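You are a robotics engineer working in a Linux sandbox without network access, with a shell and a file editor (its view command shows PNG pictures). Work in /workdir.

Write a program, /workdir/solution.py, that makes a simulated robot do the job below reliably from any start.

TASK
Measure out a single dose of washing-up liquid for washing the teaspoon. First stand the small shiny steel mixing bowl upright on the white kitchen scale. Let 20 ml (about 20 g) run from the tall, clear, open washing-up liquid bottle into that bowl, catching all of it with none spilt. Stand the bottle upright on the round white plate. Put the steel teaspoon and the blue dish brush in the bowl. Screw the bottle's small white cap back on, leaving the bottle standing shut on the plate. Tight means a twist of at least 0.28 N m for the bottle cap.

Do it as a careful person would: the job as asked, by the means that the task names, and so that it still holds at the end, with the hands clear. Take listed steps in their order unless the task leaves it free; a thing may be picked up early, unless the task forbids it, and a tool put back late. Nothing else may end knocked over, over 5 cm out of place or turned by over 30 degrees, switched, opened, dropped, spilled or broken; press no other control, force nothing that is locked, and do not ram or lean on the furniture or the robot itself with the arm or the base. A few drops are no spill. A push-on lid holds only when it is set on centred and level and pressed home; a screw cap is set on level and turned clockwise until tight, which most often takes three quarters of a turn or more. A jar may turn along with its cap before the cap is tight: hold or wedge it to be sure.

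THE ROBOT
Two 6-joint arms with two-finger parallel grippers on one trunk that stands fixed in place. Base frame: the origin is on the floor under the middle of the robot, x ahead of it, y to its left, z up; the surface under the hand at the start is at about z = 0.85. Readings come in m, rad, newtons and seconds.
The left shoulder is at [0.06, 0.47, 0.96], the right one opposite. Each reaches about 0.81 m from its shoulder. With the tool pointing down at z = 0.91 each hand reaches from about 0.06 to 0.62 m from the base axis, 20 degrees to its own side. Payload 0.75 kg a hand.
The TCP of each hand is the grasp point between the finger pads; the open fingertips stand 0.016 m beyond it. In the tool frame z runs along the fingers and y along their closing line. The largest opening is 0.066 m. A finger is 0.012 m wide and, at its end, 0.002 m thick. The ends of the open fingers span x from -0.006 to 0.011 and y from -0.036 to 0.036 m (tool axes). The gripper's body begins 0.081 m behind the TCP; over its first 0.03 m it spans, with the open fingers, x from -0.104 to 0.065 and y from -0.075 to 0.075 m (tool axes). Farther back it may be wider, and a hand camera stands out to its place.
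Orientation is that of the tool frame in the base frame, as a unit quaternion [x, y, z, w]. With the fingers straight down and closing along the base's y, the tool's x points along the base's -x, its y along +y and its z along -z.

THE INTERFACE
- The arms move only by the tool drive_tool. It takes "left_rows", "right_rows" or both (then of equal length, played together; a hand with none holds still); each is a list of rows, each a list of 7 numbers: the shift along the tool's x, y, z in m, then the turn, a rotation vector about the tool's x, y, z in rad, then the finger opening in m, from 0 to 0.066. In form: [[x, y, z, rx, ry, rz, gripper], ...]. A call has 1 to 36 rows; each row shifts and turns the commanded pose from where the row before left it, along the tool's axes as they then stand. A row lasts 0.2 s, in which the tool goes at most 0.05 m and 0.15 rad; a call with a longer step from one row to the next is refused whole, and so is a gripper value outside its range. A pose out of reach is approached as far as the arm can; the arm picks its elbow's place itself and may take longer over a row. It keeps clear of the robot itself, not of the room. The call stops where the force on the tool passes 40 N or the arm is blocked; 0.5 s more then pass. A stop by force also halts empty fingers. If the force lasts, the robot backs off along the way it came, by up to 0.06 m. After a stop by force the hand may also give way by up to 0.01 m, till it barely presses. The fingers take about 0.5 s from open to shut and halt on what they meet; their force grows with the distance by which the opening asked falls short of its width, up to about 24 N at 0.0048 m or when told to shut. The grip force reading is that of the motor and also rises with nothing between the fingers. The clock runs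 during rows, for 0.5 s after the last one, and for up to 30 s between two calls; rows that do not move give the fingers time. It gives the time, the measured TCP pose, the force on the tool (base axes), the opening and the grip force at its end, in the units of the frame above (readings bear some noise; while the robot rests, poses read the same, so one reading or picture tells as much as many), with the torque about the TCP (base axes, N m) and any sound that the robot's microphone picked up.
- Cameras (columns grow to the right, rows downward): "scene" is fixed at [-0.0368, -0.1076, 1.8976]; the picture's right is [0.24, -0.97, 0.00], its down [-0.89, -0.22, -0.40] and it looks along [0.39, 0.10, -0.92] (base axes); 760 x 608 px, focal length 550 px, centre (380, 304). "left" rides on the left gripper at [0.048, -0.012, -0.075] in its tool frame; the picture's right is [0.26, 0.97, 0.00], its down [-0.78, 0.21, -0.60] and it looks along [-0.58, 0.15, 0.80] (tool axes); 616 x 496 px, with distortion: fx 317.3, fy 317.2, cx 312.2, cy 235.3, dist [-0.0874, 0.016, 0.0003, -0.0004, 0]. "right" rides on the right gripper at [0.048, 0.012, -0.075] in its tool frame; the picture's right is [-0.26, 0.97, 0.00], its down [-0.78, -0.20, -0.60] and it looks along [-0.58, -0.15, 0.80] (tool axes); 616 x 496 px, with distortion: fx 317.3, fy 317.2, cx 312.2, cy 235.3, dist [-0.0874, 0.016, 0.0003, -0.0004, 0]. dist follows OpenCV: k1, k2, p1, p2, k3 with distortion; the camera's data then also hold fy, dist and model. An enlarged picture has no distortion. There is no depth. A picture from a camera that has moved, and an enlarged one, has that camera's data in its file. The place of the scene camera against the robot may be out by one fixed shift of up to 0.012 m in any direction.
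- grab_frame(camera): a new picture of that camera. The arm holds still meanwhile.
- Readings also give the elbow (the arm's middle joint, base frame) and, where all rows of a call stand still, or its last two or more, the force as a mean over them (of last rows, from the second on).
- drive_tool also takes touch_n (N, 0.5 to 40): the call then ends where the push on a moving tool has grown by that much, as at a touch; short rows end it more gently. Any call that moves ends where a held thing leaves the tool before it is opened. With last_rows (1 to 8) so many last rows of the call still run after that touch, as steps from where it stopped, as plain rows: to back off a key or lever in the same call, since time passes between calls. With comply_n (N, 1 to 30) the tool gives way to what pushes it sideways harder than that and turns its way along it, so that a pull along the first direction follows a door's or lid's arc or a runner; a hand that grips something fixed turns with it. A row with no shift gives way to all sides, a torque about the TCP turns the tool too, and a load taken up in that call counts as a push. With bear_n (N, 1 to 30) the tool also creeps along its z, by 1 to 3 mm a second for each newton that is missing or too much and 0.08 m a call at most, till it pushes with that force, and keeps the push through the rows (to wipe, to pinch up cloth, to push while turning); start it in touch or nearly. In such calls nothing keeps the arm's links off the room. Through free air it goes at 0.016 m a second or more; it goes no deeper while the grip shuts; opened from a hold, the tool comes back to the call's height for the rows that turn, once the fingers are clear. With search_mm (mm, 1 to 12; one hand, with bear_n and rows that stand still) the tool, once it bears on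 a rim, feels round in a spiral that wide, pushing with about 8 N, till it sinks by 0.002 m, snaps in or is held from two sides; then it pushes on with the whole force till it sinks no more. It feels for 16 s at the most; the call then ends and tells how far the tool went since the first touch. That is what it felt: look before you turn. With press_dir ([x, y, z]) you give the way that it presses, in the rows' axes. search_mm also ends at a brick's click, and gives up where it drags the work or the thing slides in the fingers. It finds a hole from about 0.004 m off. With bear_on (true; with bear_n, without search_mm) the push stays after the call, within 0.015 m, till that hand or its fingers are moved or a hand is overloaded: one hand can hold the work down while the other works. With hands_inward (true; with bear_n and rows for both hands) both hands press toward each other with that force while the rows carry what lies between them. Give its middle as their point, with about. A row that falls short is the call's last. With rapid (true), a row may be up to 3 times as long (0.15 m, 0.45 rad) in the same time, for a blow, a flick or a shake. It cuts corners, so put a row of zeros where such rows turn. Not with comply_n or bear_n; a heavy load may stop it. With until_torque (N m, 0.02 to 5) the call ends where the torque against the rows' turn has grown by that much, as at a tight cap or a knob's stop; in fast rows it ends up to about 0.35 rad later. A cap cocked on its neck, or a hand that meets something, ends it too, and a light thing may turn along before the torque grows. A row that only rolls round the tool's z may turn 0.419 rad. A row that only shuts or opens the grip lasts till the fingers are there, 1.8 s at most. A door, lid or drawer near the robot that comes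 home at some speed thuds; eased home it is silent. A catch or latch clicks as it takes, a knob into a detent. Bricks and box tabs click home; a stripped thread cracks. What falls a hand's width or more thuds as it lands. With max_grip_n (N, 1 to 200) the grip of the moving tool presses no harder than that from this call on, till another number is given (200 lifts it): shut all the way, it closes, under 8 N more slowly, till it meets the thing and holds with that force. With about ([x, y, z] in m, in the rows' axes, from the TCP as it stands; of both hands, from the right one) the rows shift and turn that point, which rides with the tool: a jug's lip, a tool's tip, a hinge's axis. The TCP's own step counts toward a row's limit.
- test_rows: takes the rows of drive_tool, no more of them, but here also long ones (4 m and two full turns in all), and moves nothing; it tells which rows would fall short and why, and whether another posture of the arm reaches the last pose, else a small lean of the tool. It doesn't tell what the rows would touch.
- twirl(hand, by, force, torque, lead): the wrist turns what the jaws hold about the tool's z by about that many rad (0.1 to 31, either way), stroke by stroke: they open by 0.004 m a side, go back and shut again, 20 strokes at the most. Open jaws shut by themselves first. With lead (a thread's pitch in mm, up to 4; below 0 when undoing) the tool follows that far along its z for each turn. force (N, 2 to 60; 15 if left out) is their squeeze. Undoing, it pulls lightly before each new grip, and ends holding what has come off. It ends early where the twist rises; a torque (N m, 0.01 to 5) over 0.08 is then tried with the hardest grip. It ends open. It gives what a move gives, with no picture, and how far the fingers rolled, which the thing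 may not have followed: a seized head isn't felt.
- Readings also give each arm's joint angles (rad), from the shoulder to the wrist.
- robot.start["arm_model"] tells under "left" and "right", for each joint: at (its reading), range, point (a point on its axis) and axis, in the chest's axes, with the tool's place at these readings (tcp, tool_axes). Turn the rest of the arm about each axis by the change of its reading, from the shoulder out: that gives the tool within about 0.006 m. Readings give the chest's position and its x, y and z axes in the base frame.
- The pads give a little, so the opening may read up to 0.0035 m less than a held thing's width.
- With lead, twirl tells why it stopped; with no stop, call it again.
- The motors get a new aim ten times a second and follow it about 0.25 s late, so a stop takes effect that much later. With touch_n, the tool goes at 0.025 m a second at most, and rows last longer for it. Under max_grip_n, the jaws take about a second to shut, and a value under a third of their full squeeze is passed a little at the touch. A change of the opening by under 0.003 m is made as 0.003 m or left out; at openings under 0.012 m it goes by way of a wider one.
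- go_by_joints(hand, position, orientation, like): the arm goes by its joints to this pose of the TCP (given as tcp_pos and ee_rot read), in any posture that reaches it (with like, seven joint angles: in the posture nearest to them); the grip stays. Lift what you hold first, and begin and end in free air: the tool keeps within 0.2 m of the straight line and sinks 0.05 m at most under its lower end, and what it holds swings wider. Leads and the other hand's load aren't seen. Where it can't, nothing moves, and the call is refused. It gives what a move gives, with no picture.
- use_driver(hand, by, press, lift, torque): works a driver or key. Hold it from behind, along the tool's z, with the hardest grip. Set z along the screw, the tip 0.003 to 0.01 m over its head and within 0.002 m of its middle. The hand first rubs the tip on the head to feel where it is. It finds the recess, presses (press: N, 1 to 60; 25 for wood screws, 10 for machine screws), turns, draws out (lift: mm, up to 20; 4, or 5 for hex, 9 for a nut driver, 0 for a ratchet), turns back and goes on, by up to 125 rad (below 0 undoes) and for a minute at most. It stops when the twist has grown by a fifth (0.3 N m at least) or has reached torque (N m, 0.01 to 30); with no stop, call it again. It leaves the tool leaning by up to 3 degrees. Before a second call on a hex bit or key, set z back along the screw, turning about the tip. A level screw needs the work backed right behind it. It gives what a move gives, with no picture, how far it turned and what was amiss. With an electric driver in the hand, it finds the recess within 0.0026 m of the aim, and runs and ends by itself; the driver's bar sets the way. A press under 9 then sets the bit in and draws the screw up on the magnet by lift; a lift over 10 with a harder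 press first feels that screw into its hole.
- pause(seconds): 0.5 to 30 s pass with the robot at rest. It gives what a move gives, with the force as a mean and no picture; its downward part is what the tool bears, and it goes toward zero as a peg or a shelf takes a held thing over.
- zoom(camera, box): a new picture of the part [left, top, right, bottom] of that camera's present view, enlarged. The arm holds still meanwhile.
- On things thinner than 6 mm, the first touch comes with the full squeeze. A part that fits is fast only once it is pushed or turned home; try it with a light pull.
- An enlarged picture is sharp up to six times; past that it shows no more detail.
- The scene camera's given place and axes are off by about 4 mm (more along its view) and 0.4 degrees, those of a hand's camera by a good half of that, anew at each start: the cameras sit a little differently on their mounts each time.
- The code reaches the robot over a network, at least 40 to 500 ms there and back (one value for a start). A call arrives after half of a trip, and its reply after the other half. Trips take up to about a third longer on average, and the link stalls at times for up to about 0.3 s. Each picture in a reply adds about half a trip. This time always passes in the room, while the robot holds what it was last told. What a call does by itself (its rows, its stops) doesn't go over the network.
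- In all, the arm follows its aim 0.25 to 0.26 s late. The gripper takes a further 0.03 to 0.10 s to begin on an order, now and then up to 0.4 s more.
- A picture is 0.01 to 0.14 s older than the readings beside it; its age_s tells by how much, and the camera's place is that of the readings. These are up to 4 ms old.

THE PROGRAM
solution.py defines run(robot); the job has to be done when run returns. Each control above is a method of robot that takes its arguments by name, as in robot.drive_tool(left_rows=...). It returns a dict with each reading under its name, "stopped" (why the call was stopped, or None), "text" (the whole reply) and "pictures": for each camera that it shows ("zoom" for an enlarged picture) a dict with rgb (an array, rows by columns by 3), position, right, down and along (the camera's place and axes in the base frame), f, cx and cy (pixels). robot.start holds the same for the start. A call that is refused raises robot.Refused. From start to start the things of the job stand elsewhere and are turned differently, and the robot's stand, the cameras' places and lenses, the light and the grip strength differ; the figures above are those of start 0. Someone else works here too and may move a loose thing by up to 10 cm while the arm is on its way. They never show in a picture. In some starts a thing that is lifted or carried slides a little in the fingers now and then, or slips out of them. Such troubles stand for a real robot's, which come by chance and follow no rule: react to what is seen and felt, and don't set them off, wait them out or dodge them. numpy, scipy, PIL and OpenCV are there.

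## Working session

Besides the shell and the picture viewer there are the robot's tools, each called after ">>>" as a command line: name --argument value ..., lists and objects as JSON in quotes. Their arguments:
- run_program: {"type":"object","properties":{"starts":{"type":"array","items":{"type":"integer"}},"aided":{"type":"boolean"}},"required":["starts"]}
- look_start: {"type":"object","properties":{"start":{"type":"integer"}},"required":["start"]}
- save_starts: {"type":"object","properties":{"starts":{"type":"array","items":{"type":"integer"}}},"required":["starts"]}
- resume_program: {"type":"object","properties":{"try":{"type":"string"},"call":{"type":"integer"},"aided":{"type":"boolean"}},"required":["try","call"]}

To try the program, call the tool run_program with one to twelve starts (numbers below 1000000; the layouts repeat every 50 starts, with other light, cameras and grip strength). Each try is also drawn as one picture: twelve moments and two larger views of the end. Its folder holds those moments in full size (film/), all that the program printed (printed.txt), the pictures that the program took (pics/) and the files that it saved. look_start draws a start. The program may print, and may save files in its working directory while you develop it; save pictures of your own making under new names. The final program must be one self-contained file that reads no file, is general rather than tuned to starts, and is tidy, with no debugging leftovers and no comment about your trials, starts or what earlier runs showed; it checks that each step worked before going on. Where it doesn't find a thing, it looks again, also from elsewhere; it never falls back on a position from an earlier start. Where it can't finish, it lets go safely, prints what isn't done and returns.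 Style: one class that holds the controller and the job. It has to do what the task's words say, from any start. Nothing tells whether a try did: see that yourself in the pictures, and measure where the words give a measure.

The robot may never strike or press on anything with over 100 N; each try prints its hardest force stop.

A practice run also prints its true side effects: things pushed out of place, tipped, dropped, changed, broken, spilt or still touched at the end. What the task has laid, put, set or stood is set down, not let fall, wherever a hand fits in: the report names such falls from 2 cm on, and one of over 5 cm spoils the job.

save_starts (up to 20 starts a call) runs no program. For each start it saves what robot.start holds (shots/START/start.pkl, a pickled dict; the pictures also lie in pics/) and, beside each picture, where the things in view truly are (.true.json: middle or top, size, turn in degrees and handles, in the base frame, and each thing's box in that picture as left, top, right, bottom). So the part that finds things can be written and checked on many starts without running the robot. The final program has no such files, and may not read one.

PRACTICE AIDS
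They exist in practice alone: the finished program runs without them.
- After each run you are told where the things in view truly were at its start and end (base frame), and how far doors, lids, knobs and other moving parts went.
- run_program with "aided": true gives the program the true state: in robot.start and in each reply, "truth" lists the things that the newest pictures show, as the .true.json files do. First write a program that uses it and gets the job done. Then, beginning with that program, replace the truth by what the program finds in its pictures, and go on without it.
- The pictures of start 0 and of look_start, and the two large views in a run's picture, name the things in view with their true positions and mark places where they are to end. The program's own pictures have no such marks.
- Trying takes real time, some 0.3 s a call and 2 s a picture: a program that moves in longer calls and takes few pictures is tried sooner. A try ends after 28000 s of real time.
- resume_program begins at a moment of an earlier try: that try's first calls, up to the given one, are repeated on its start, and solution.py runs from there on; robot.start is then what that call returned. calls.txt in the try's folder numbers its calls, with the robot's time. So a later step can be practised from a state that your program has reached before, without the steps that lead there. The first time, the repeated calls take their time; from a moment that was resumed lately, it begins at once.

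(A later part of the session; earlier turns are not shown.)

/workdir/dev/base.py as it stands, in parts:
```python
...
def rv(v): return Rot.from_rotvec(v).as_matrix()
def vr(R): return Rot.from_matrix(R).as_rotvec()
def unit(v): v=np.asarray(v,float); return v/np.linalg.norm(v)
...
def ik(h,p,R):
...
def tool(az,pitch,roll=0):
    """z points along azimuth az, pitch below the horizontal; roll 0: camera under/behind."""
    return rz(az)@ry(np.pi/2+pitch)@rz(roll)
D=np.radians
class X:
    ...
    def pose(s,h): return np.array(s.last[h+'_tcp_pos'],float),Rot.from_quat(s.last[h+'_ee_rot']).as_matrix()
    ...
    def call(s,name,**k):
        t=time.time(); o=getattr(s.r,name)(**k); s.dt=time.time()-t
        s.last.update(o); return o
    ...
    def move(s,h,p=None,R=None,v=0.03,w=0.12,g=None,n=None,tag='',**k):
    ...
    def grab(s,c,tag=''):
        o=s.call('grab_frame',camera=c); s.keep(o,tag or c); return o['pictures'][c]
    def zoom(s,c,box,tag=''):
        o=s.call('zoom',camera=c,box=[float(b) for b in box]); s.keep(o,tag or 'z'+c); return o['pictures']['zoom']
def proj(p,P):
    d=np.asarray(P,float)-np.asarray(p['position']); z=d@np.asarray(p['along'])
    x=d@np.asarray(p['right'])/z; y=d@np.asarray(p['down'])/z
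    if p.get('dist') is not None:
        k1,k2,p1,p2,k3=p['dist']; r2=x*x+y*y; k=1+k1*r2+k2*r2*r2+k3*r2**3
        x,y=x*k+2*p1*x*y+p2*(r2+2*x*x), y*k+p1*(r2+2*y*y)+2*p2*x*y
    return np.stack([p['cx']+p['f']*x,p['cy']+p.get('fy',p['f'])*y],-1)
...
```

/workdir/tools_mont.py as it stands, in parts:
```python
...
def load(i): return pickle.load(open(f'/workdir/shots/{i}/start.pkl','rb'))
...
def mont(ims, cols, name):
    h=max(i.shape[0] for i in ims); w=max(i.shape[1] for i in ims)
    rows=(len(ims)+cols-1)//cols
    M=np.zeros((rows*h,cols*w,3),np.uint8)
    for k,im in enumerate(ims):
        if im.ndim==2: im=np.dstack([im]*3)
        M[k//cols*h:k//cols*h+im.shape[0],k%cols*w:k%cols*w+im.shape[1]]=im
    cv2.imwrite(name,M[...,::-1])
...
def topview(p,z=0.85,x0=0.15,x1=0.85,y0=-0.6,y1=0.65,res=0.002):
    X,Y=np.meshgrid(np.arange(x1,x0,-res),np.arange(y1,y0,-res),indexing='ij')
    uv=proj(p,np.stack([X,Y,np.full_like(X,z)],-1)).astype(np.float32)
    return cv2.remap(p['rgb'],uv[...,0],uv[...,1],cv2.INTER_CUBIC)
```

```bash
cd /workdir; ls runs/ runs/003_start0 runs/003_start0/pics runs/003_start0/film; cut -c1-700 runs/003_start0/printed.txt | head -75; cat runs/003_start0/calls.txt | cut -c1-150 | head -12
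```

```text
runs/:
003_start0

runs/003_start0:
000_bottle.pkl
001_cap.pkl
002_scale.pkl
003_spoon.pkl
004_brush.pkl
005_right.pkl
006_scene.pkl
007_right.pkl
008_right.pkl
009_right.pkl
010_scene.pkl
calls.txt
film
film.png
pics
printed.txt
solution.py

runs/003_start0/film:
00_0s.png
01_5s.png
02_5s.png
03_11s.png
04_16s.png
05_16s.png
06_16s.png
07_16s.png
08_24s.png
09_27s.png
10_27s.png
11_28s.png

runs/003_start0/pics:
000_left.json
000_left.png
000_right.json
000_right.png
000_scene.json
000_scene.png
001_zoom.json
001_zoom.png
002_zoom.json
002_zoom.png
003_zoom.json
003_zoom.png
004_zoom.json
004_zoom.png
005_zoom.json
005_zoom.png
021_right.json
021_right.png
022_scene.json
022_scene.png
024_right.json
024_right.png
026_right.json
026_right.png
031_right.json
031_right.png
032_scene.json
032_scene.png
/workdir/runs/003_start0
dict_keys(['stopped', 'text', 'time_s', 'left_tcp_pos', 'left_ee_rot', 'left_wrist_force', 'left_ft_torque', 'left_finger_gap', 'left_grasp_force', 'left_joint angles', 'left_elbow', 'right_tcp_pos', 'right_ee_rot', 'right_wrist_force', 'right_ft_torque', 'right_finger_gap', 'right_grasp_force', 'right_joint angles', 'right_elbow', 'chest position', 'chest axes', 'truth', 'pictures', 'arm_model'])
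[{'name': 'steel mixing bowl', 'centre': [0.46, 0.33, 0.9], 'size': [0.208, 0.205, 0.1], 'yaw': -90.0, 'tilt': 0, 'foot_top_z': [0.85, 0.95]}, {'name': 'kitchen scale pan', 'top': [0.518, 0.12, 0.868], 'size': [0.146, 0.14], 'yaw': -90.0}, {'name': 'washing-up liquid bottle', 'centre': [0.504, -0.043, 0.997], 'size': [0.086, 0.044, 0.293], 'yaw': 121.0, 'tilt': 0, 'foot_top_z': [0.85, 1.143]}, {'name': 'side plate', 'centre': [0.339, -0.263, 0.86], 'size': [0.2, 0.197, 0.02], 'yaw': -160.0, 'tilt': 0, 'foot_top_z': [0.85, 0.87]}, {'name': 'teaspoon', 'centre': [0.298, 0.05, 0.857], 'size': [0.14, 0.029, 0.014], 'yaw': -102.0, 'tilt': 0, 'foot_top_z': [0.85, 0.864], 'handles': [[0.302, 0.069,
left [0.3005 0.4699 1.1581] [0.3004 0.4696 1.1581]
right [ 0.3008 -0.4701  1.1577] [ 0.3004 -0.4701  1.1581]
bottle 1.0742454528808594 0.0 {'position': array([-0.0368, -0.1076,  1.8976]), 'right': array([ 0.2373, -0.9714,  0.    ]), 'down': array([-0.89  , -0.2174, -0.4008]), 'along': array([ 0.3894,  0.0951, -0.9162]), 'f': 2389.4, 'cx': 229.3, 'cy': 615.8, 'age_s': 0.094, 'rgb': (608, 760, 3)}
cap 0.7767331600189209 0.0 {'position': array([-0.0368, -0.1076,  1.8976]), 'right': array([ 0.2373, -0.9714,  0.    ]), 'down': array([-0.89  , -0.2174, -0.4008]), 'along': array([ 0.3894,  0.0951, -0.9162]), 'f': 6690.4, 'cx': -796.5, 'cy': 699.2, 'age_s': 0.105, 'rgb': (608, 760, 3)}
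scale 0.7734081745147705 0.0 {'position': array([-0.0368, -0.1076,  1.8976]), 'right': array([ 0.2373, -0.9714,  0.    ]), 'down': array([-0.89  , -0.2174, -0.4008]), 'along': array([ 0.3894,  0.0951, -0.9162]), 'f': 2573.2, 'cx': 591.2, 'cy': 536.4, 'age_s': 0.092, 'rgb': (608, 760, 3)}
spoon 0.8105893135070801 0.0 {'position': array([-0.0368, -0.1076,  1.8976]), 'right': array([ 0.2373, -0.9714,  0.    ]), 'down': array([-0.89  , -0.2174, -0.4008]), 'along': array([ 0.3894,  0.0951, -0.9162]), 'f': 3716.9, 'cx': 628.9, 'cy': 16.9, 'age_s': 0.113, 'rgb': (608, 760, 3)}
brush 0.8950035572052002 0.0 {'position': array([-0.0368, -0.1076,  1.8976]), 'right': array([ 0.2373, -0.9714,  0.    ]), 'down': array([-0.89  , -0.2174, -0.4008]), 'along': array([ 0.3894,  0.0951, -0.9162]), 'f': 2573.2, 'cx': 1153.3, 'cy': 204.4, 'age_s': 0.093, 'rgb': (608, 760, 3)}
4.68 times; it has an f, cx and cy of its own
[{'name': 'steel mixing bowl', 'centre': [0.46, 0.33, 0.9], 'size': [0.208, 0.205, 0.1], 'yaw': -90.0, 'tilt': 0, 'foot_top_z': [0.85, 0.95]}, {'name': 'kitchen scale pan', 'top': [0.518, 0.12, 0.868], 'size': [0.146, 0.14], 'yaw': -90.0}, {'name': 'washing-up liquid bottle', 'centre': [0.504, -0.043, 0.997], 'size': [0.086, 0.044, 0.293], 'yaw': 121.0, 'tilt': 0, 'foot_top_z': [0.85, 1.143]}, {'name': 'side plate', 'centre': [0.339, -0.263, 0.86], 'size': [0.2, 0.197, 0.02], 'yaw': -160.0, 'tilt': 0, 'foot_top_z': [0.85, 0.87]}, {'name': 'teaspoon', 'centre': [0.298, 0.05, 0.857], 'size': [0.14, 0.029, 0.014], 'yaw': -102.0, 'tilt': 0, 'foot_top_z': [0.85, 0.864], 'handles': [[0.302, 0.069,
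[2.60 real 0.8]  right p [ 0.2983 -0.4219  1.157 ] dp [-2.1 -1.8 -1.1] dR [0.   0.23 0.  ] F [-10.0, -2.9, -10.4] T [-0.07, 0.11, 0.0] gap 0.066 0.1 q [ 0.2  -0.32  1.58  0.    1.9   0.2 ] 
time_s: 2.6
left_tcp_pos: [0.3003, 0.4696, 1.1582]
left_ee_rot: [-0.001, 1.0, 0.001, -0.004]
left_wrist_force: [0.3, 1.4, -1.2]
left_ft_torque: [-0.08, -0.29, -0.05]
left_finger_gap: 0.066
left_grasp_force: 0.1
left_joint angles: [0.002, -0.337, 0.0, 1.585, -0.002, 1.901, 0.002]
left_elbow: [0.017, 0.4701, 1.2631]
right_tcp_pos: [0.2983, -0.4219, 1.157]
right_ee_rot: [0.003, 1.0, 0.001, -0.006]
right_wrist_force: [-10.0, -2.9, -10.4]
right_ft_torque: [-0.07, 0.11, 0.0]
right_finger_gap: 0.066
right_grasp_force: 0.1
right_joint angles: [0.195, -0.325, 0.0, 1.58, 0.003, 1.901, 0.202]
right_elbow: [0.021, -0.4779, 1.2631]
right joints allow a turn about the tool's z of: [2.793, -3.142]
chest position: [-0.0, -0.0001, 0.9601]
chest axes: [[1.0, 0.0, 0.0], [0.0, 1.0, 0.0], [0.0, 0.0, 1.0]]
dict_keys(['stopped', 'text', 'time_s', 'left_tcp_pos', 'left_ee_rot', 'left_wrist_force', 'left_ft_torque', 'left_finger_gap', 'left_grasp_force', 'left_joint angles', 'left_elbow', 'right_tcp_pos', 'right_ee_rot', 'right_wrist_force', 'right_ft_torque', 'right_finger_gap', 'right_grasp_force', 'right_joint angles', 'right_elbow', "right joints allow a turn about the tool's z of", 'chest position', 'chest axes', 'truth', 'pictures']) dict_keys([])
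[3.50 real 0.5]  right p [ 0.2982 -0.4201  1.1573] dp [-2.2  0.  -0.8] dR [0.   0.23 0.11] F [-8.8, -3.1, -9.7] T [-0.06, 0.06, 0.03] gap 0.066 0.0 q [ 0.2  -0.32  1.58  0.    1.9   0.21] 
[4.30 real 0.5]  right p [ 0.2983 -0.42    1.1575] dp [-2.1  0.1 -0.6] dR [0.   0.23 0.11] F [-7.0, -3.1, -8.3] T [-0.01, 0.08, 0.02] gap 0.066 0.0 q [ 0.2  -0.32  1.58  0.    1.9   0.21] 
[5.20 real 0.5]  right p [ 0.2984 -0.42    1.1576] dp [-2.   0.1 -0.5] dR [0.   0.11 0.11] F [-6.4, -1.7, -7.3] T [-0.01, 0.1, 0.04] gap 0.066 0.2 q [ 0.2  -0.32  1.58  0.    1.9   0.21] 
[6.10 real 0.8]  right p [ 0.2981 -0.4185  1.158 ] dp [-2.3 -0.4 -0.1] dR [0.   0.11 0.11] F [-7.8, -2.8, -5.4] T [-0.11, 0.29, 0.05] gap 0.066 0.1 q [ 0.21 -0.32  1.58  0.    1.9   0.22] 
[7.00 real 0.6]  right p [ 0.2978 -0.4173  1.1579] dp [-2.6 -1.2 -0.2] dR [0.   0.11 0.  ] F [-7.1, -3.1, -6.8] T [-0.05, 0.2, 0.07] gap 0.066 0.0 q [ 0.22 -0.32  1.58  0.    1.9   0.22] 
[7.90 real 0.5]  right p [ 0.2982 -0.4156  1.1575] dp [-2.2 -1.5 -0.6] dR [-0.11  0.23  0.12] F [-9.9, -2.6, -9.9] T [-0.03, 0.19, 0.03] gap 0.066 0.0 q [ 0.22 -0.32  1.57  0.    1.9   0.23] 
[8.80 real 0.6]  right p [ 0.2983 -0.4156  1.1577] dp [-2.1  0.5 -0.4] dR [0.   0.23 0.  ] F [-9.8, -1.4, -11.6] T [-0.01, 0.05, -0.06] gap 0.066 0.0 q [ 0.22 -0.32  1.57  0.    1.9   0.23] 
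[9.70 real 0.5]  right p [ 0.2989 -0.4169  1.1577] dp [-1.5  1.2 -0.4] dR [0.   0.11 0.  ] F [-6.1, -0.3, -7.4] T [0.0, -0.07, -0.03] gap 0.066 0.0 q [ 0.22 -0.32  1.57  0.    1.9   0.22] 
[10.60 real 0.5]  right p [ 0.2993 -0.4194  1.1578] dp [-1.1  0.7 -0.3] dR [0.   0.11 0.  ] F [-4.2, 0.0, -2.2] T [-0.05, 0.21, -0.08] gap 0.066 0.0 q [ 0.21 -0.32  1.57  0.    1.9   0.21] 
time_s: 12.3
left_tcp_pos: [0.3002, 0.4694, 1.1582]
left_ee_rot: [0.0, 1.0, 0.001, -0.004]
left_wrist_force: [-0.8, 0.9, -0.8]
left_mean force: [-0.17, 0.73, -0.68]
left_ft_torque: [-0.05, -0.12, -0.03]
left_finger_gap: 0.066
left_grasp_force: 0.0
left_joint angles: [0.003, -0.337, 0.0, 1.585, -0.002, 1.902, 0.002]
left_elbow: [0.017, 0.4701, 1.2631]
right_tcp_pos: [0.2994, -0.4195, 1.1579]
right_ee_rot: [0.003, 1.0, 0.001, -0.005]
right_wrist_force: [-3.2, 1.0, -1.8]
right_mean force: [-4.1, 0.27, -2.82]
right_ft_torque: [-0.06, 0.17, -0.05]
right_finger_gap: 0.066
right_grasp_force: 0.0
right_joint angles: [0.206, -0.321, 0.0, 1.573, 0.003, 1.901, 0.209]
right_elbow: [0.023, -0.4781, 1.263]
chest position: [-0.0, -0.0001, 0.9601]
chest axes: [[1.0, 0.0, 0.0], [0.0, 1.0, 0.0], [0.0, 0.0, 1.0]]
[16.00 real 2.1] side right p [ 0.4191 -0.2511  1.0493] dp [-0.9 -1.1 -0.7] dR [-0.87  0.09  0.02] F [-6.9, -1.4, 2.7] T [-0.27, 0.16, -0.1] gap 0.066 0.1 q [ 0.22 -0.07  2.43  2.22  1.   -2.55] 
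[18.30 real 1.2] side right p [ 0.4193 -0.2504  1.0373] dp [ -0.7  -0.4 -12.7] dR [-0.37  1.58  0.28] F [0.0, -1.8, -8.4] T [0.17, 0.19, 0.26] gap 0.066 0.0 q [ 0.29 -0.19  2.19  1.22  0.62 -1.53] 
[21.10 real 1.9] cap right p [ 0.469  -0.2219  0.949 ] dp [-1.  -1.9 -1. ] dR [-0.15 -0.34  0.19] F [-15.1, -10.6, -4.1] T [0.26, -0.19, 0.01] gap 0.066 0.1 q [ 0.55  0.39  1.41  0.    1.25 -0.07] 
[23.90 real 1.6] side right p [ 0.4225 -0.2477  1.0912] dp [ 2.5  2.3 -8.8] dR [-1.1   0.85  0.41] F [13.0, 4.5, 3.0] T [-0.04, 0.15, 0.28] gap 0.066 0.1 q [ 0.3  -0.24  2.05  0.99  0.69 -1.25] 
right hand would fall short: row 1 (row 1: joint 2 at its end (1 is at the shoulder); short by 0.081 m and 0.0 rad; no clear posture reaches the last pose from here)
[26.70 real 1.8]  right p [ 0.4206 -0.2493  1.0969] dp [ 0.6  0.7 -3.1] dR [-0.61  0.12  0.12] F [5.8, 0.7, 4.8] T [-0.11, -0.05, 0.13] gap 0.066 0.1 q [ 0.24 -0.24  2.27  1.81  0.74  1.08] 
time_s: 26.7
left_tcp_pos: [0.3, 0.4693, 1.1582]
left_ee_rot: [0.0, 1.0, 0.001, -0.005]
left_wrist_force: [-0.2, -0.7, -0.4]
left_ft_torque: [-0.05, -0.04, -0.03]
1 0.1 s zoom
2 0.5 s zoom
3 0.8 s zoom
4 1.1 s zoom
5 1.4 s zoom
6 2.6 s drive_tool
7 3.5 s drive_tool
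8 4.3 s drive_tool
9 5.2 s drive_tool
10 6.1 s drive_tool
11 7.0 s drive_tool
12 7.9 s drive_tool
```

View /workdir/runs/003_start0/film.png

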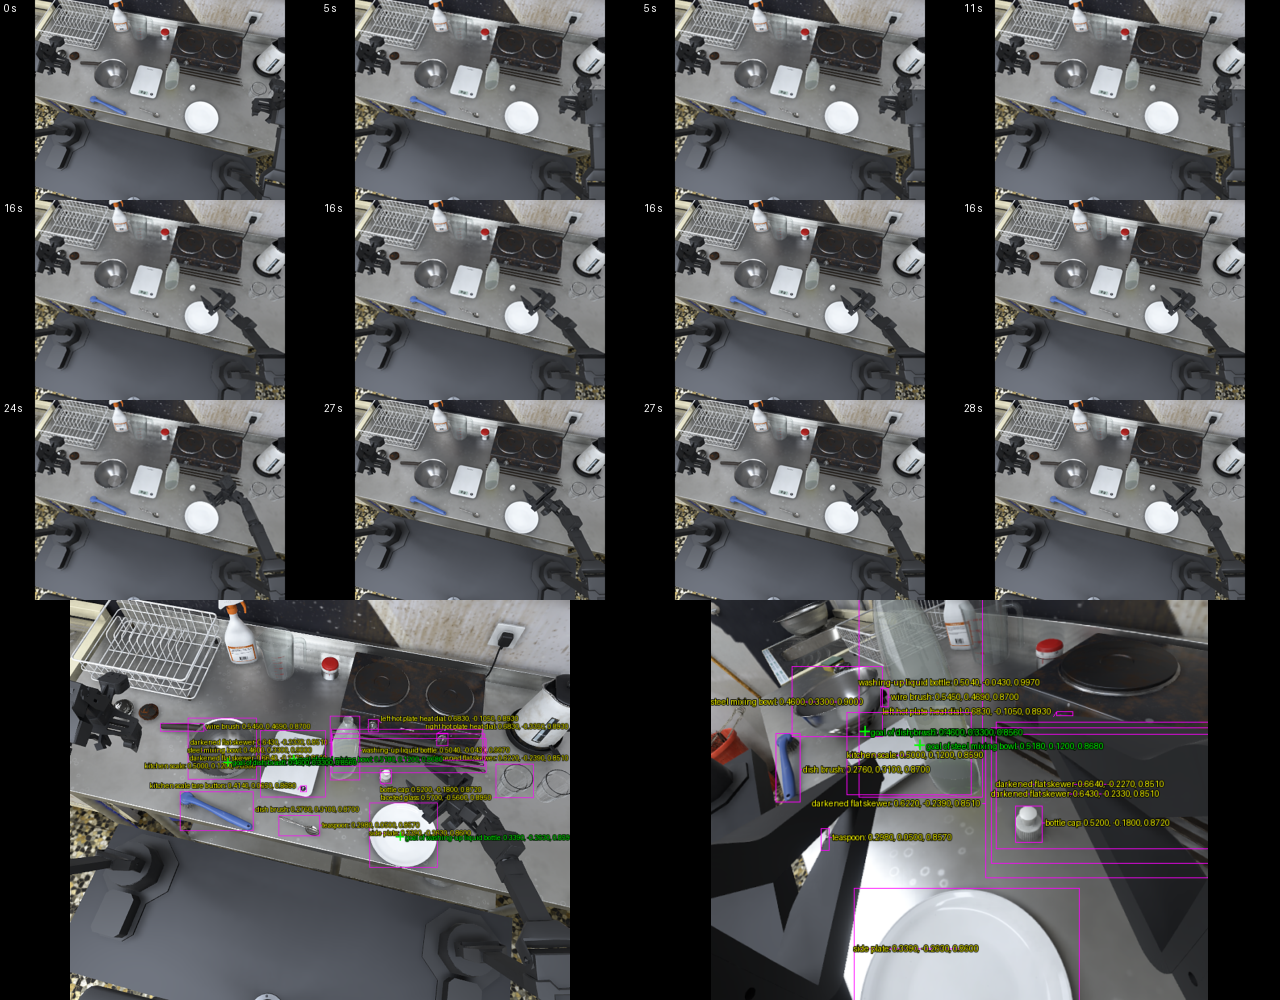

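```bash
cd /workdir; cat > mo.py <<'E'
#!/usr/bin/env python3
import sys, cv2, numpy as np, os
cols=int(sys.argv[1]); sc=float(sys.argv[2]); ims=[]
for f in sys.argv[3:]:
    im=cv2.imread(f); im=cv2.resize(im,None,fx=sc,fy=sc,interpolation=cv2.INTER_AREA if sc<1 else cv2.INTER_CUBIC)
    cv2.putText(im,os.path.basename(f)[:-4],(4,14),0,0.5,(0,255,255),1); ims.append(im)
h=max(i.shape[0] for i in ims); w=max(i.shape[1] for i in ims); rows=(len(ims)+cols-1)//cols
M=np.zeros((rows*h,cols*w,3),np.uint8)
for k,im in enumerate(ims): M[k//cols*h:k//cols*h+im.shape[0],k%cols*w:k%cols*w+im.shape[1]]=im
cv2.imwrite('/workdir/tmp/m.png',M)
E
cd runs/003_start0/pics; python3 /workdir/mo.py 3 0.8 00[1-5]_zoom.png 022_scene.png 021_right.png 024_right.png 026_right.png
```

```text
(no output)
```

View /workdir/tmp/m.png

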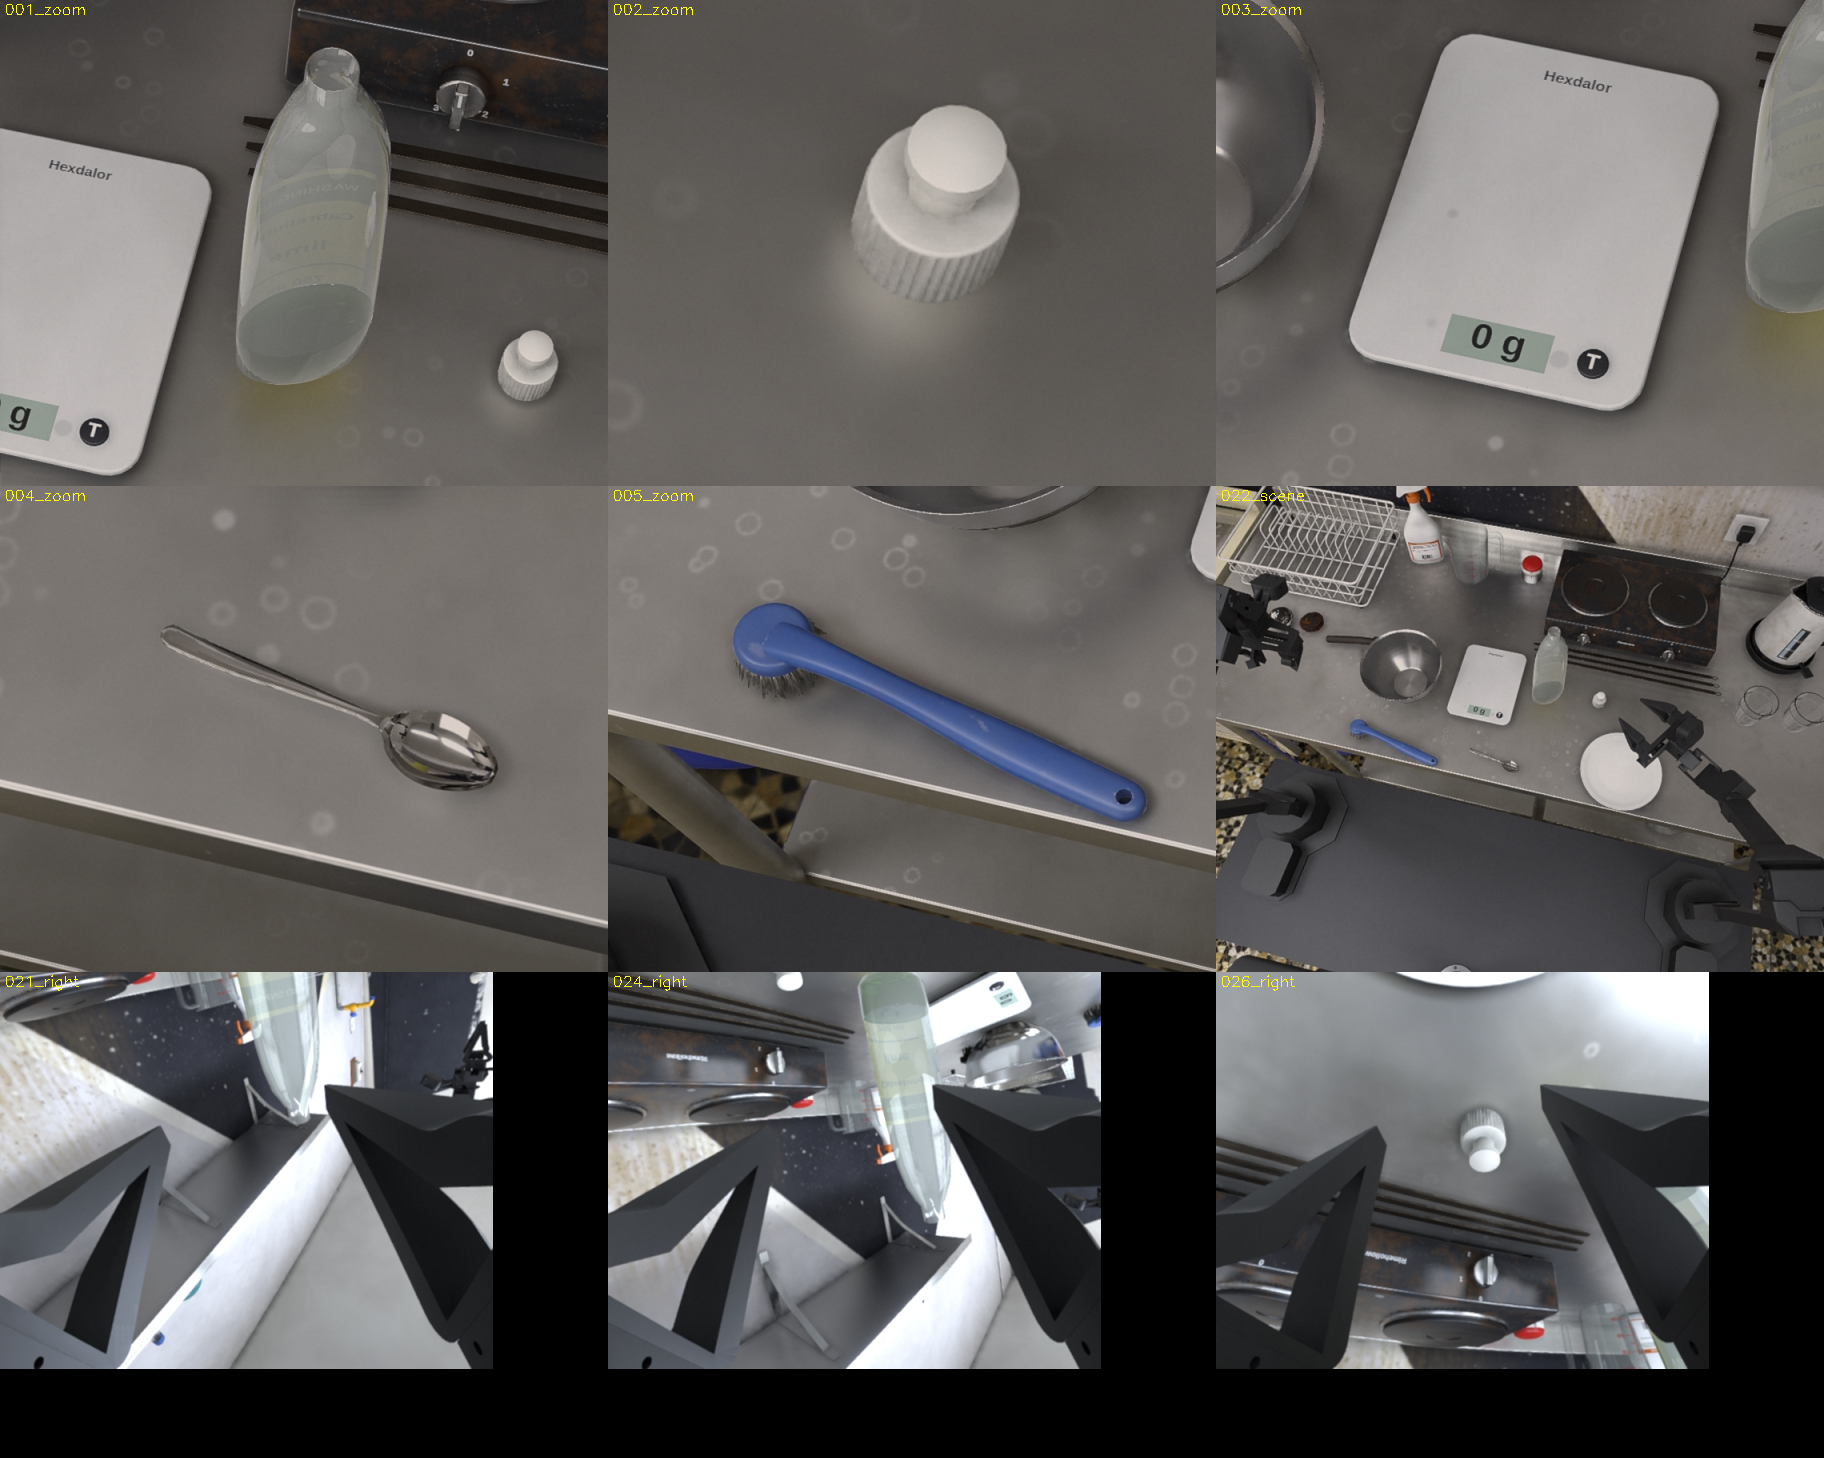

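```bash
cd /workdir; python3 -c "
from tools_mont import *
import glob
d='runs/003_start0/'
L=lambda f: list(pickle.load(open(d+f,'rb'))['pictures'].values())[0]
sc=load(0)['pictures']['scene']
ims=[]
for p in [sc,load(0)['pictures']['right'],load(0)['pictures']['left'],L('008_right.pkl'),L('009_right.pkl'),L('007_right.pkl')]:
    im=topview(p,x0=0.2,x1=0.8,y0=-0.65,y1=0.6,res=0.0015)
    for P in [(.52,-.18),(.339,-.263),(.622,-.239),(.664,-.227),(.414,.065),(.57,-.56),(.545,.469),(.276,.31),(.46,.33)]:
        cv2.drawMarker(im,(int((0.6-P[1])/.0015),int((0.8-P[0])/.0015)),(255,0,0),0,10,1)
    cv2.circle(im,(int((0.6+.263)/.0015),int((0.8-.339)/.0015)),int(.1/.0015),(255,0,0),1)
    cv2.line(im,(0,int((0.8-.25)/.0015)),(900,int((0.8-.25)/.0015)),(255,0,0),1)
    ims.append(im)
mont(ims,2,'tmp/m.png')
"
```

```text
(no output)
```

View /workdir/tmp/m.png

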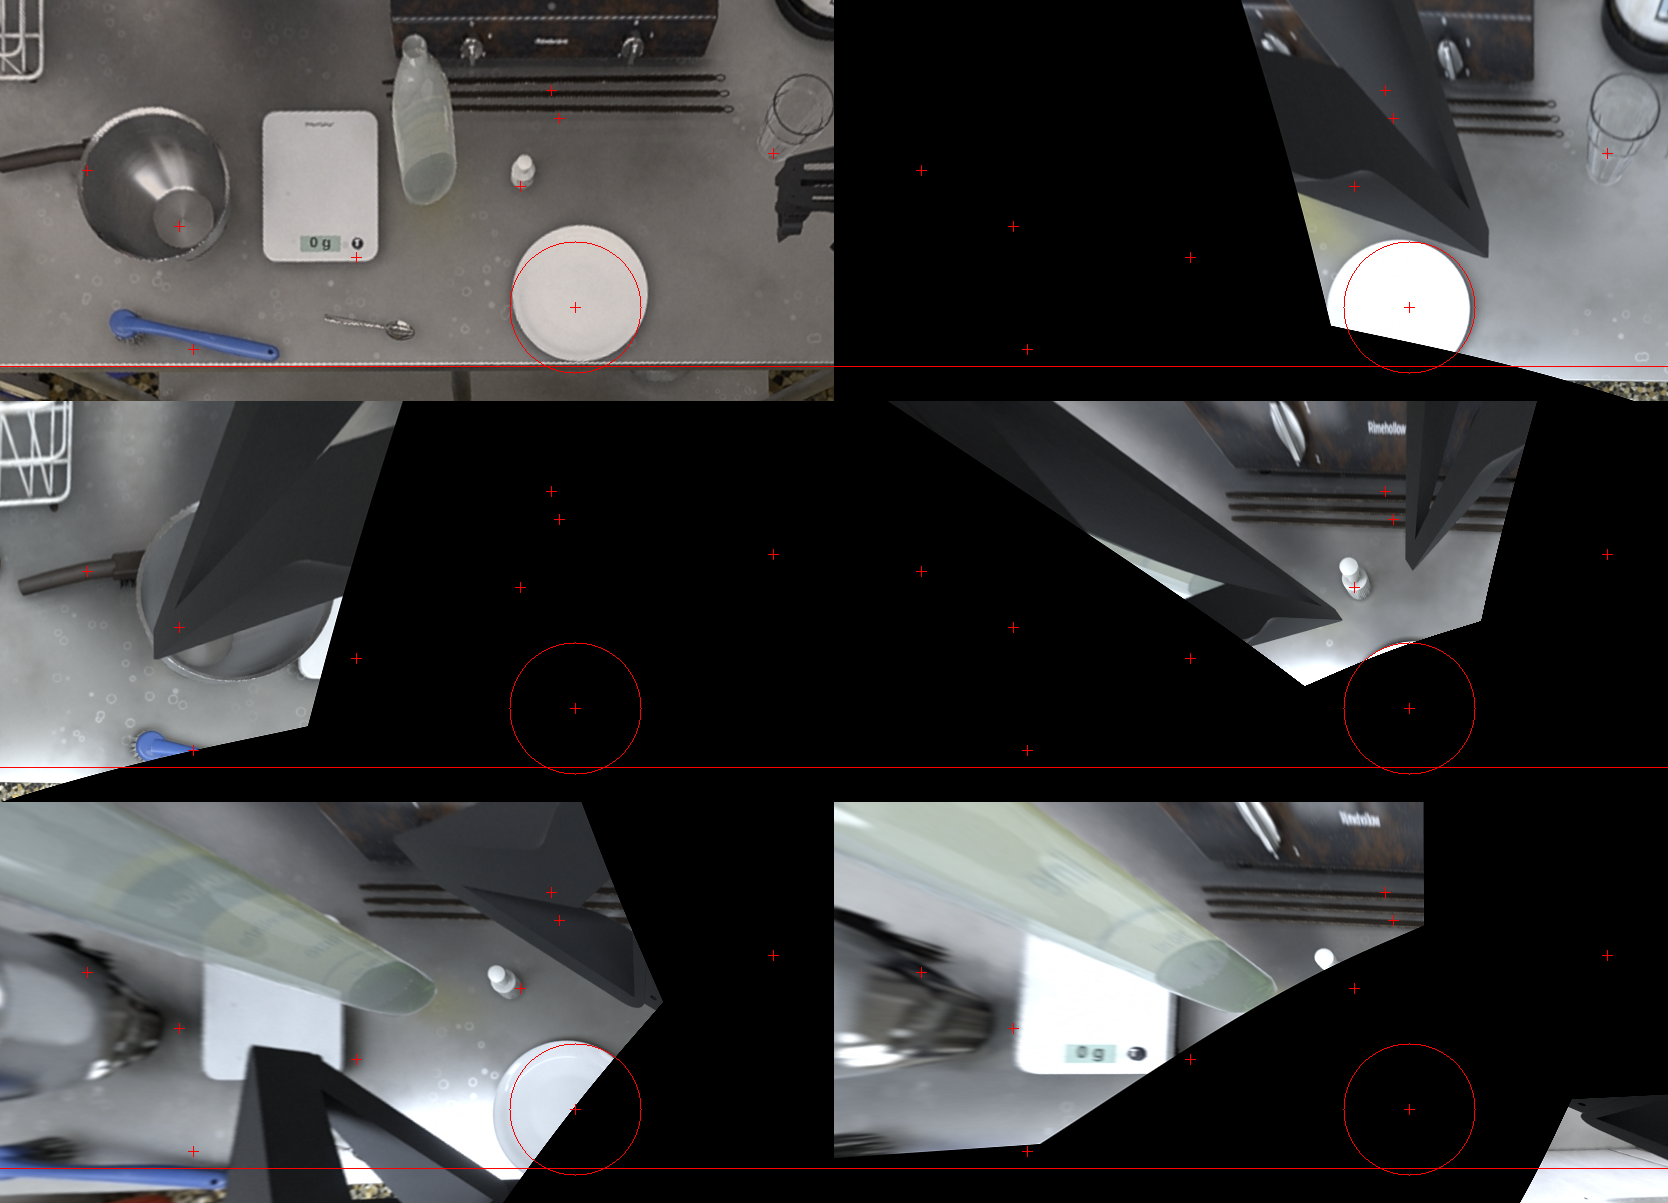

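```bash
cd /workdir; cat >> dev/base.py <<'E'
def T(x,name):
    for t in x.last.get('truth') or []:
        if t['name']==name: return t
def look(x,names):
    x.grab('scene')
    for n in names: print('   truth',{k:v for k,v in (T(x,n) or {}).items() if k!='size'})
def settle(x,h,p,R,n=3,tol=0.001,atol=0.004):
    for i in range(n):
        pm,Rm=x.pose(h); e=np.array(p)-pm; a=vr(R@Rm.T)
        if np.linalg.norm(e)<tol and np.linalg.norm(a)<atol: break
        pc,Rc=x.cmd[h]; pn,Rn=pc+0.8*e,rv(0.8*a)@Rc
        rows=x.rows(h,pn,Rn); rows+= [[0,0,0,0,0,0,x.grip[h]]]
        x.call('drive_tool',**{h+'_rows':rows}); x.cmd[h]=(pn,Rn)
    pm,Rm=x.pose(h); print('   settled',i,(pm-p)*1000,np.degrees(vr(Rm@R.T)).round(2),'cmd off',(x.cmd[h][0]-p)*1000)
def frame(z,y):
    z=unit(z); y=unit(np.asarray(y)-z*(z@y)); return np.stack([np.cross(y,z),y,z],1)
def zoomat(x,cam,P,size,tag=''):
    p=x.pics[cam] if cam=='scene' else handcam(x,cam)
    u=proj(p,P); r=size*p['f']/((np.array(P)-p['position'])@p['along'])
    return x.zoom(cam,[u[0]-r*1.25,u[1]-r,u[0]+r*1.25,u[1]+r],tag)
def handcam(x,h):
    p,R=x.pose(h); s=1 if h=='left' else -1
    return dict(position=p+R@[0.048,-0.012*s,-0.075],right=R@unit([0.26*s,0.966,0]),down=R@unit([-0.78,0.208*s,-0.595]),along=R@unit([-0.575,0.153*s,0.803]),f=317.3,cx=312.2,cy=235.3,dist=[-0.0874,0.016,0.0003,-0.0004,0])
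EZ=np.array([0,0,1.])
E
cat > dev/e2.py <<'E'
def run(robot):
    x=X(robot); x.pics=dict(robot.start['pictures'])
    b=np.array(T(x,'steel mixing bowl')['centre']); pan=np.array(T(x,'kitchen scale pan')['top']); bt=T(x,'washing-up liquid bottle')
    h='left'; l=D(12)
    def rim(c,az,z):
        u=np.array([np.cos(az),np.sin(az),0]); R=frame(-EZ*np.cos(l)-u*np.sin(l),u)
        return np.array([c[0],c[1],z])+u*0.099,R
    p,R=rim(b,D(160),0.94); print(ik(h,p,R))
    x.move(h,p-R[:,2]*0.07,R,g=0.05,tag='pre'); x.grab(h)
    x.move(h,p,R,v=0.015,tag='at'); settle(x,h,p,R); x.grab(h)
    x.move(h,g=0,n=1,tag='shut'); x.grab(h); look(x,['steel mixing bowl'])
    x.move(h,p+EZ*0.06,R,v=0.012,tag='lift'); x.grab(h); look(x,['steel mixing bowl'])
    p2,R2=rim(pan,D(145),0.958)
    x.move(h,p2+EZ*0.042,R2,v=0.02,tag='over'); look(x,['steel mixing bowl'])
    for dz in (0.02,0.01,0.005,0.0,-0.004):
        x.move(h,p2+EZ*dz,R2,v=0.008,tag='down'); zoomat(x,'scene',pan+[-0.08,0,0],0.06); print(T(x,'steel mixing bowl'))
    x.move(h,g=0.04,n=3,tag='open'); x.move(h,p2-R2[:,2]*0.08,R2,v=0.02); look(x,['steel mixing bowl'])
    # display view
    disp=pan+[-0.104,0,0]
    x.move(h,disp+[-0.13,0.10,0.16],tool(D(-40),D(80)),g=0.066,tag='disp'); x.grab(h); zoomat(x,h,disp,0.04)
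    h='right'; c=np.array(bt['centre']); az=D(bt['yaw']); R=tool(az,D(8)); p=np.array([c[0],c[1],0.995])
    print(ik(h,p,R), ik(h,p-R[:,2]*0.09,R))
    x.move(h,p-R[:,2]*0.10+EZ*0.06,R,tag='pre0')
    x.move(h,p-R[:,2]*0.09,R,tag='pre'); settle(x,h,p-R[:,2]*0.09,R); x.grab(h); zoomat(x,'scene',c,0.16)
E
cat dev/base.py dev/e2.py > solution.py
```

```text
(no output)
```

>>> run_program --starts '[0]' --aided true

```text
start 0: the program ran to its end; ended at 40 s after 38 calls; force stops 0; side effects: none; picture: runs/004_start0/film.png
truly, at the start (base frame, m): steel mixing bowl middle [0.46, 0.33, 0.9], turned -90.0 degrees; kitchen scale pan top [0.518, 0.12, 0.868], turned -90.0 degrees; washing-up liquid bottle middle [0.504, -0.043, 0.997], turned 121.0 degrees; side plate middle [0.339, -0.263, 0.86], turned -160.0 degrees; teaspoon middle [0.298, 0.05, 0.857], turned -102.0 degrees; dish brush middle [0.276, 0.31, 0.87], turned 80.0 degrees; wire brush middle [0.545, 0.469, 0.87], turned -86.0 degrees; faceted glass middle [0.57, -0.56, 0.895], turned -90.0 degrees; faceted glass middle [0.58, -0.68, 0.895], turned -90.0 degrees
truly, at the end (base frame, m): steel mixing bowl middle [0.445, 0.399, 0.9], turned -87.0 degrees; kitchen scale pan top [0.518, 0.12, 0.868], turned -90.0 degrees; washing-up liquid bottle middle [0.504, -0.043, 0.997], turned 121.0 degrees; side plate middle [0.339, -0.263, 0.86], turned -160.0 degrees; teaspoon middle [0.298, 0.05, 0.857], turned -102.0 degrees; dish brush middle [0.276, 0.31, 0.87], turned 80.0 degrees; bottle cap middle [0.52, -0.18, 0.872], turned -90.0 degrees; left hot plate heat dial middle [0.683, -0.105, 0.893], turned to 210.0 degrees (shut 210.0, open 0.0); darkened flat skewer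 middle [0.622, -0.239, 0.851], turned -90.0 degrees; darkened flat skewer middle [0.643, -0.233, 0.851], turned -90.0 degrees; darkened flat skewer middle [0.664, -0.227, 0.851], turned -90.0 degrees; kitchen scale tare button middle [0.414, 0.065, 0.869], slid to -0.0 (shut 0.0, open 0.002); right hot plate heat dial middle [0.683, -0.335, 0.893], turned to 210.0 degrees (shut 210.0, open 0.0); kitchen scale middle [0.5, 0.12, 0.859], turned -90.0 degrees; hot plate middle [0.825, -0.22, 0.892], turned -90.0 degrees; wire brush middle [0.545, 0.469, 0.87], turned -86.0 degrees
truly, parts that move: kitchen scale tare button slides from 0 (shut) to 2 (open) mm: -0 at the start, -0 to -0 on the way, -0 at the end; left hot plate heat dial turns from 210 (shut) to 0 (open) degrees: 210 at the start, 210 to 210 on the way, 210 at the end; right hot plate heat dial turns from 210 (shut) to 0 (open) degrees: 210 at the start, 210 to 210 on the way, 210 at the end
 ] dR [ 0.41 -0.13  0.13] F [3.7, -1.5, 6.8] T [0.26, 0.26, 0.03] gap 0.0 18.2 q [ 0.66  0.29  1.49 -0.02  1.15  1.63] 
{'name': 'steel mixing bowl', 'centre': [0.445, 0.399, 0.9], 'size': [0.208, 0.205, 0.1], 'yaw': -87.0, 'tilt': 0, 'foot_top_z': [0.85, 0.95]}
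[19.70 real 1.9] down left p [0.4384 0.1776 0.9655] dp [1.4961 0.8159 2.5   ] dR [ 0.21 -0.23  0.12] F [2.8, -1.7, 6.5] T [0.24, 0.25, 0.0] gap 0.0 18.4 q [ 0.66  0.3   1.5  -0.02  1.13  1.63] 
{'name': 'steel mixing bowl', 'centre': [0.445, 0.399, 0.9], 'size': [0.208, 0.205, 0.1], 'yaw': -87.0, 'tilt': 0, 'foot_top_z': [0.85, 0.95]}
[20.90 real 1.9] down left p [0.4377 0.1781 0.9607] dp [0.7961 1.3159 2.7   ] dR [ 0.22 -0.24  0.02] F [2.9, -1.0, 6.6] T [0.22, 0.25, -0.01] gap 0.0 18.5 q [ 0.66  0.3   1.52 -0.02  1.12  1.63] 
{'name': 'steel mixing bowl', 'centre': [0.445, 0.399, 0.9], 'size': [0.208, 0.205, 0.1], 'yaw': -87.0, 'tilt': 0, 'foot_top_z': [0.85, 0.95]}
[22.10 real 1.9] down left p [0.4379 0.178  0.9566] dp [0.9961 1.2159 2.6   ] dR [ 0.22 -0.24  0.02] F [2.5, -0.9, 5.9] T [0.2, 0.3, -0.01] gap 0.0 18.1 q [ 0.66  0.3   1.53 -0.02  1.1   1.63] 
{'name': 'steel mixing bowl', 'centre': [0.445, 0.399, 0.9], 'size': [0.208, 0.205, 0.1], 'yaw': -87.0, 'tilt': 0, 'foot_top_z': [0.85, 0.95]}
[23.90 real 2.9] open left p [0.4378 0.1777 0.9548] dp [0.8961 0.9159 0.8   ] dR [ 0.22 -0.24  0.02] F [3.3, -3.2, 6.1] T [0.22, 0.29, 0.01] gap 0.0399 0.1 q [ 0.66  0.3   1.53 -0.02  1.1   1.63] 
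[25.60 real 3.6]  left p [0.4252 0.1878 1.0177] dp [  1.921    1.4757 -18.5518] dR [1.76 1.5  0.3 ] F [0.8, 0.6, -8.4] T [-0.16, -0.24, 0.01] gap 0.0399 0.1 q [ 0.67  0.24  1.41 -0.02  1.32  1.63] 
   truth {'name': 'steel mixing bowl', 'centre': [0.445, 0.399, 0.9], 'yaw': -87.0, 'tilt': 0, 'foot_top_z': [0.85, 0.95]}
[29.40 real 6.7] disp left p [0.2872 0.2198 1.0207] dp [ 3.2 -0.2 -7.3] dR [1.16 0.69 0.55] F [10.1, -10.1, 5.0] T [0.24, 0.25, 0.02] gap 0.066 0.0 q [ 0.85 -0.16  1.89 -0.03  1.26  0.17] 
[] []
[34.50 real 9.1] pre0 right p [ 0.543  -0.1505  1.0686] dp [-12.0026 -22.6175  -0.3173] dR [-6.52  3.95 -6.5 ] F [-22.1, -5.1, -1.9] T [-0.07, -0.09, -0.41] gap 0.066 0.0 q [ 0.25  1.05  0.35  1.4   1.8  -1.32] 
[35.80 real 2.3] pre right p [ 0.5325 -0.1465  1.0065] dp [-17.4023 -27.1057  -1.0256] dR [-5.87  3.52 -5.82] F [6.6, 0.7, 2.0] T [0.16, 0.1, 0.39] gap 0.066 0.0 q [ 0.26  0.96  0.73  1.34  1.74 -1.63] 
   settled 2 [ -5.7023 -11.4057  -5.0256] [-2.5   1.36 -3.22] cmd off [21.8456 41.6937 14.3014]
```

```bash
cd /workdir/runs/004_start0; cut -c1-250 printed.txt | head -14; cd pics; ls | grep png; python3 /workdir/mo.py 4 0.6 $(ls *.png | sed -n '4,9p;15,22p')
```

```text
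[array([ 0.3305, -0.1553,  2.1744,  0.0049,  0.9131,  1.5497])]
[2.80 real 1.7] pre left p [0.3535 0.3698 1.0126] dp [0.2057 0.9623 4.1297] dR [-0.1  -0.52 -0.15] F [1.8, 0.7, 7.1] T [-0.04, 0.33, -0.02] gap 0.0502 0.0 q [ 0.33 -0.29  2.05  0.    1.16  1.54] 
[4.80 real 2.6] at left p [0.3675 0.3637 0.9453] dp [ 0.5296 -0.16    5.3   ] dR [-0.21 -0.58  0.  ] F [0.1, -0.4, 8.1] T [0.04, 0.35, 0.01] gap 0.0502 0.1 q [ 0.33 -0.17  2.17  0.    0.92  1.55] 
   settled 2 [-0.0704  0.44   -2.    ] [ 0.19  0.26 -0.05] cmd off [-1.271 -0.016 -1.92 ]
[9.70 real 1.2] shut left p [0.3663 0.3641 0.9373] dp [ 0.6005  0.256  -0.78  ] dR [ 0.2   0.06 -0.05] F [3.5, -2.5, 2.5] T [0.11, 0.03, -0.01] gap 0.0 18.1 q [ 0.33 -0.15  2.18  0.01  0.91  1.55] 
   truth {'name': 'steel mixing bowl', 'centre': [0.453, 0.404, 0.907], 'yaw': -84.0, 'tilt': 13, 'foot_top_z': [0.828, 0.986]}
[12.20 real 2.6] lift left p [0.3653 0.3655 0.9906] dp [-1.6704  1.64   -9.4   ] dR [0.64 1.59 0.23] F [0.5, 0.0, -10.2] T [-0.18, -0.23, -0.01] gap 0.0 18.1 q [ 0.33 -0.2   2.04  0.    1.13  1.55] 
   truth {'name': 'steel mixing bowl', 'centre': [0.445, 0.399, 0.9], 'yaw': -87.0, 'tilt': 0, 'foot_top_z': [0.85, 0.95]}
[15.50 real 5.4] over left p [0.4364 0.1809 0.998 ] dp [-0.5039  4.1159 -2.    ] dR [0.69 0.3  0.39] F [-13.4, 10.6, -6.7] T [-0.11, -0.29, 0.02] gap 0.0 17.9 q [ 0.66  0.27  1.43 -0.02  1.24  1.63] 
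   truth {'name': 'steel mixing bowl', 'centre': [0.445, 0.399, 0.9], 'yaw': -87.0, 'tilt': 0, 'foot_top_z': [0.85, 0.95]}
[17.10 real 2.8] down left p [0.4381 0.1784 0.9809] dp [1.1961 1.6159 2.9   ] dR [ 0.41 -0.12  0.23] F [3.5, -0.5, 6.1] T [0.23, 0.24, -0.01] gap 0.0 18.1 q [ 0.66  0.28  1.47 -0.02  1.18  1.63] 
{'name': 'steel mixing bowl', 'centre': [0.445, 0.399, 0.9], 'size': [0.208, 0.205, 0.1], 'yaw': -87.0, 'tilt': 0, 'foot_top_z': [0.85, 0.95]}
[18.50 real 2.6] down left p [0.4384 0.1781 0.9702] dp [1.4961 1.3159 2.2   ] dR [ 0.41 -0.13  0.13] F [3.7, -1.5, 6.8] T [0.26, 0.26, 0.03] gap 0.0 18.2 q [ 0.66  0.29  1.49 -0.02  1.15  1.63] 
{'name': 'steel mixing bowl', 'centre': [0.445, 0.399, 0.9], 'size': [0.208, 0.205, 0.1], 'yaw': -87.0, 'tilt': 0, 'foot_top_z': [0.85, 0.95]}
000_left.png
000_right.png
000_scene.png
002_left.png
008_left.png
010_left.png
011_scene.png
013_left.png
014_scene.png
016_scene.png
018_zoom.png
020_zoom.png
022_zoom.png
025_zoom.png
027_zoom.png
030_scene.png
032_left.png
033_zoom.png
040_right.png
041_zoom.png
```

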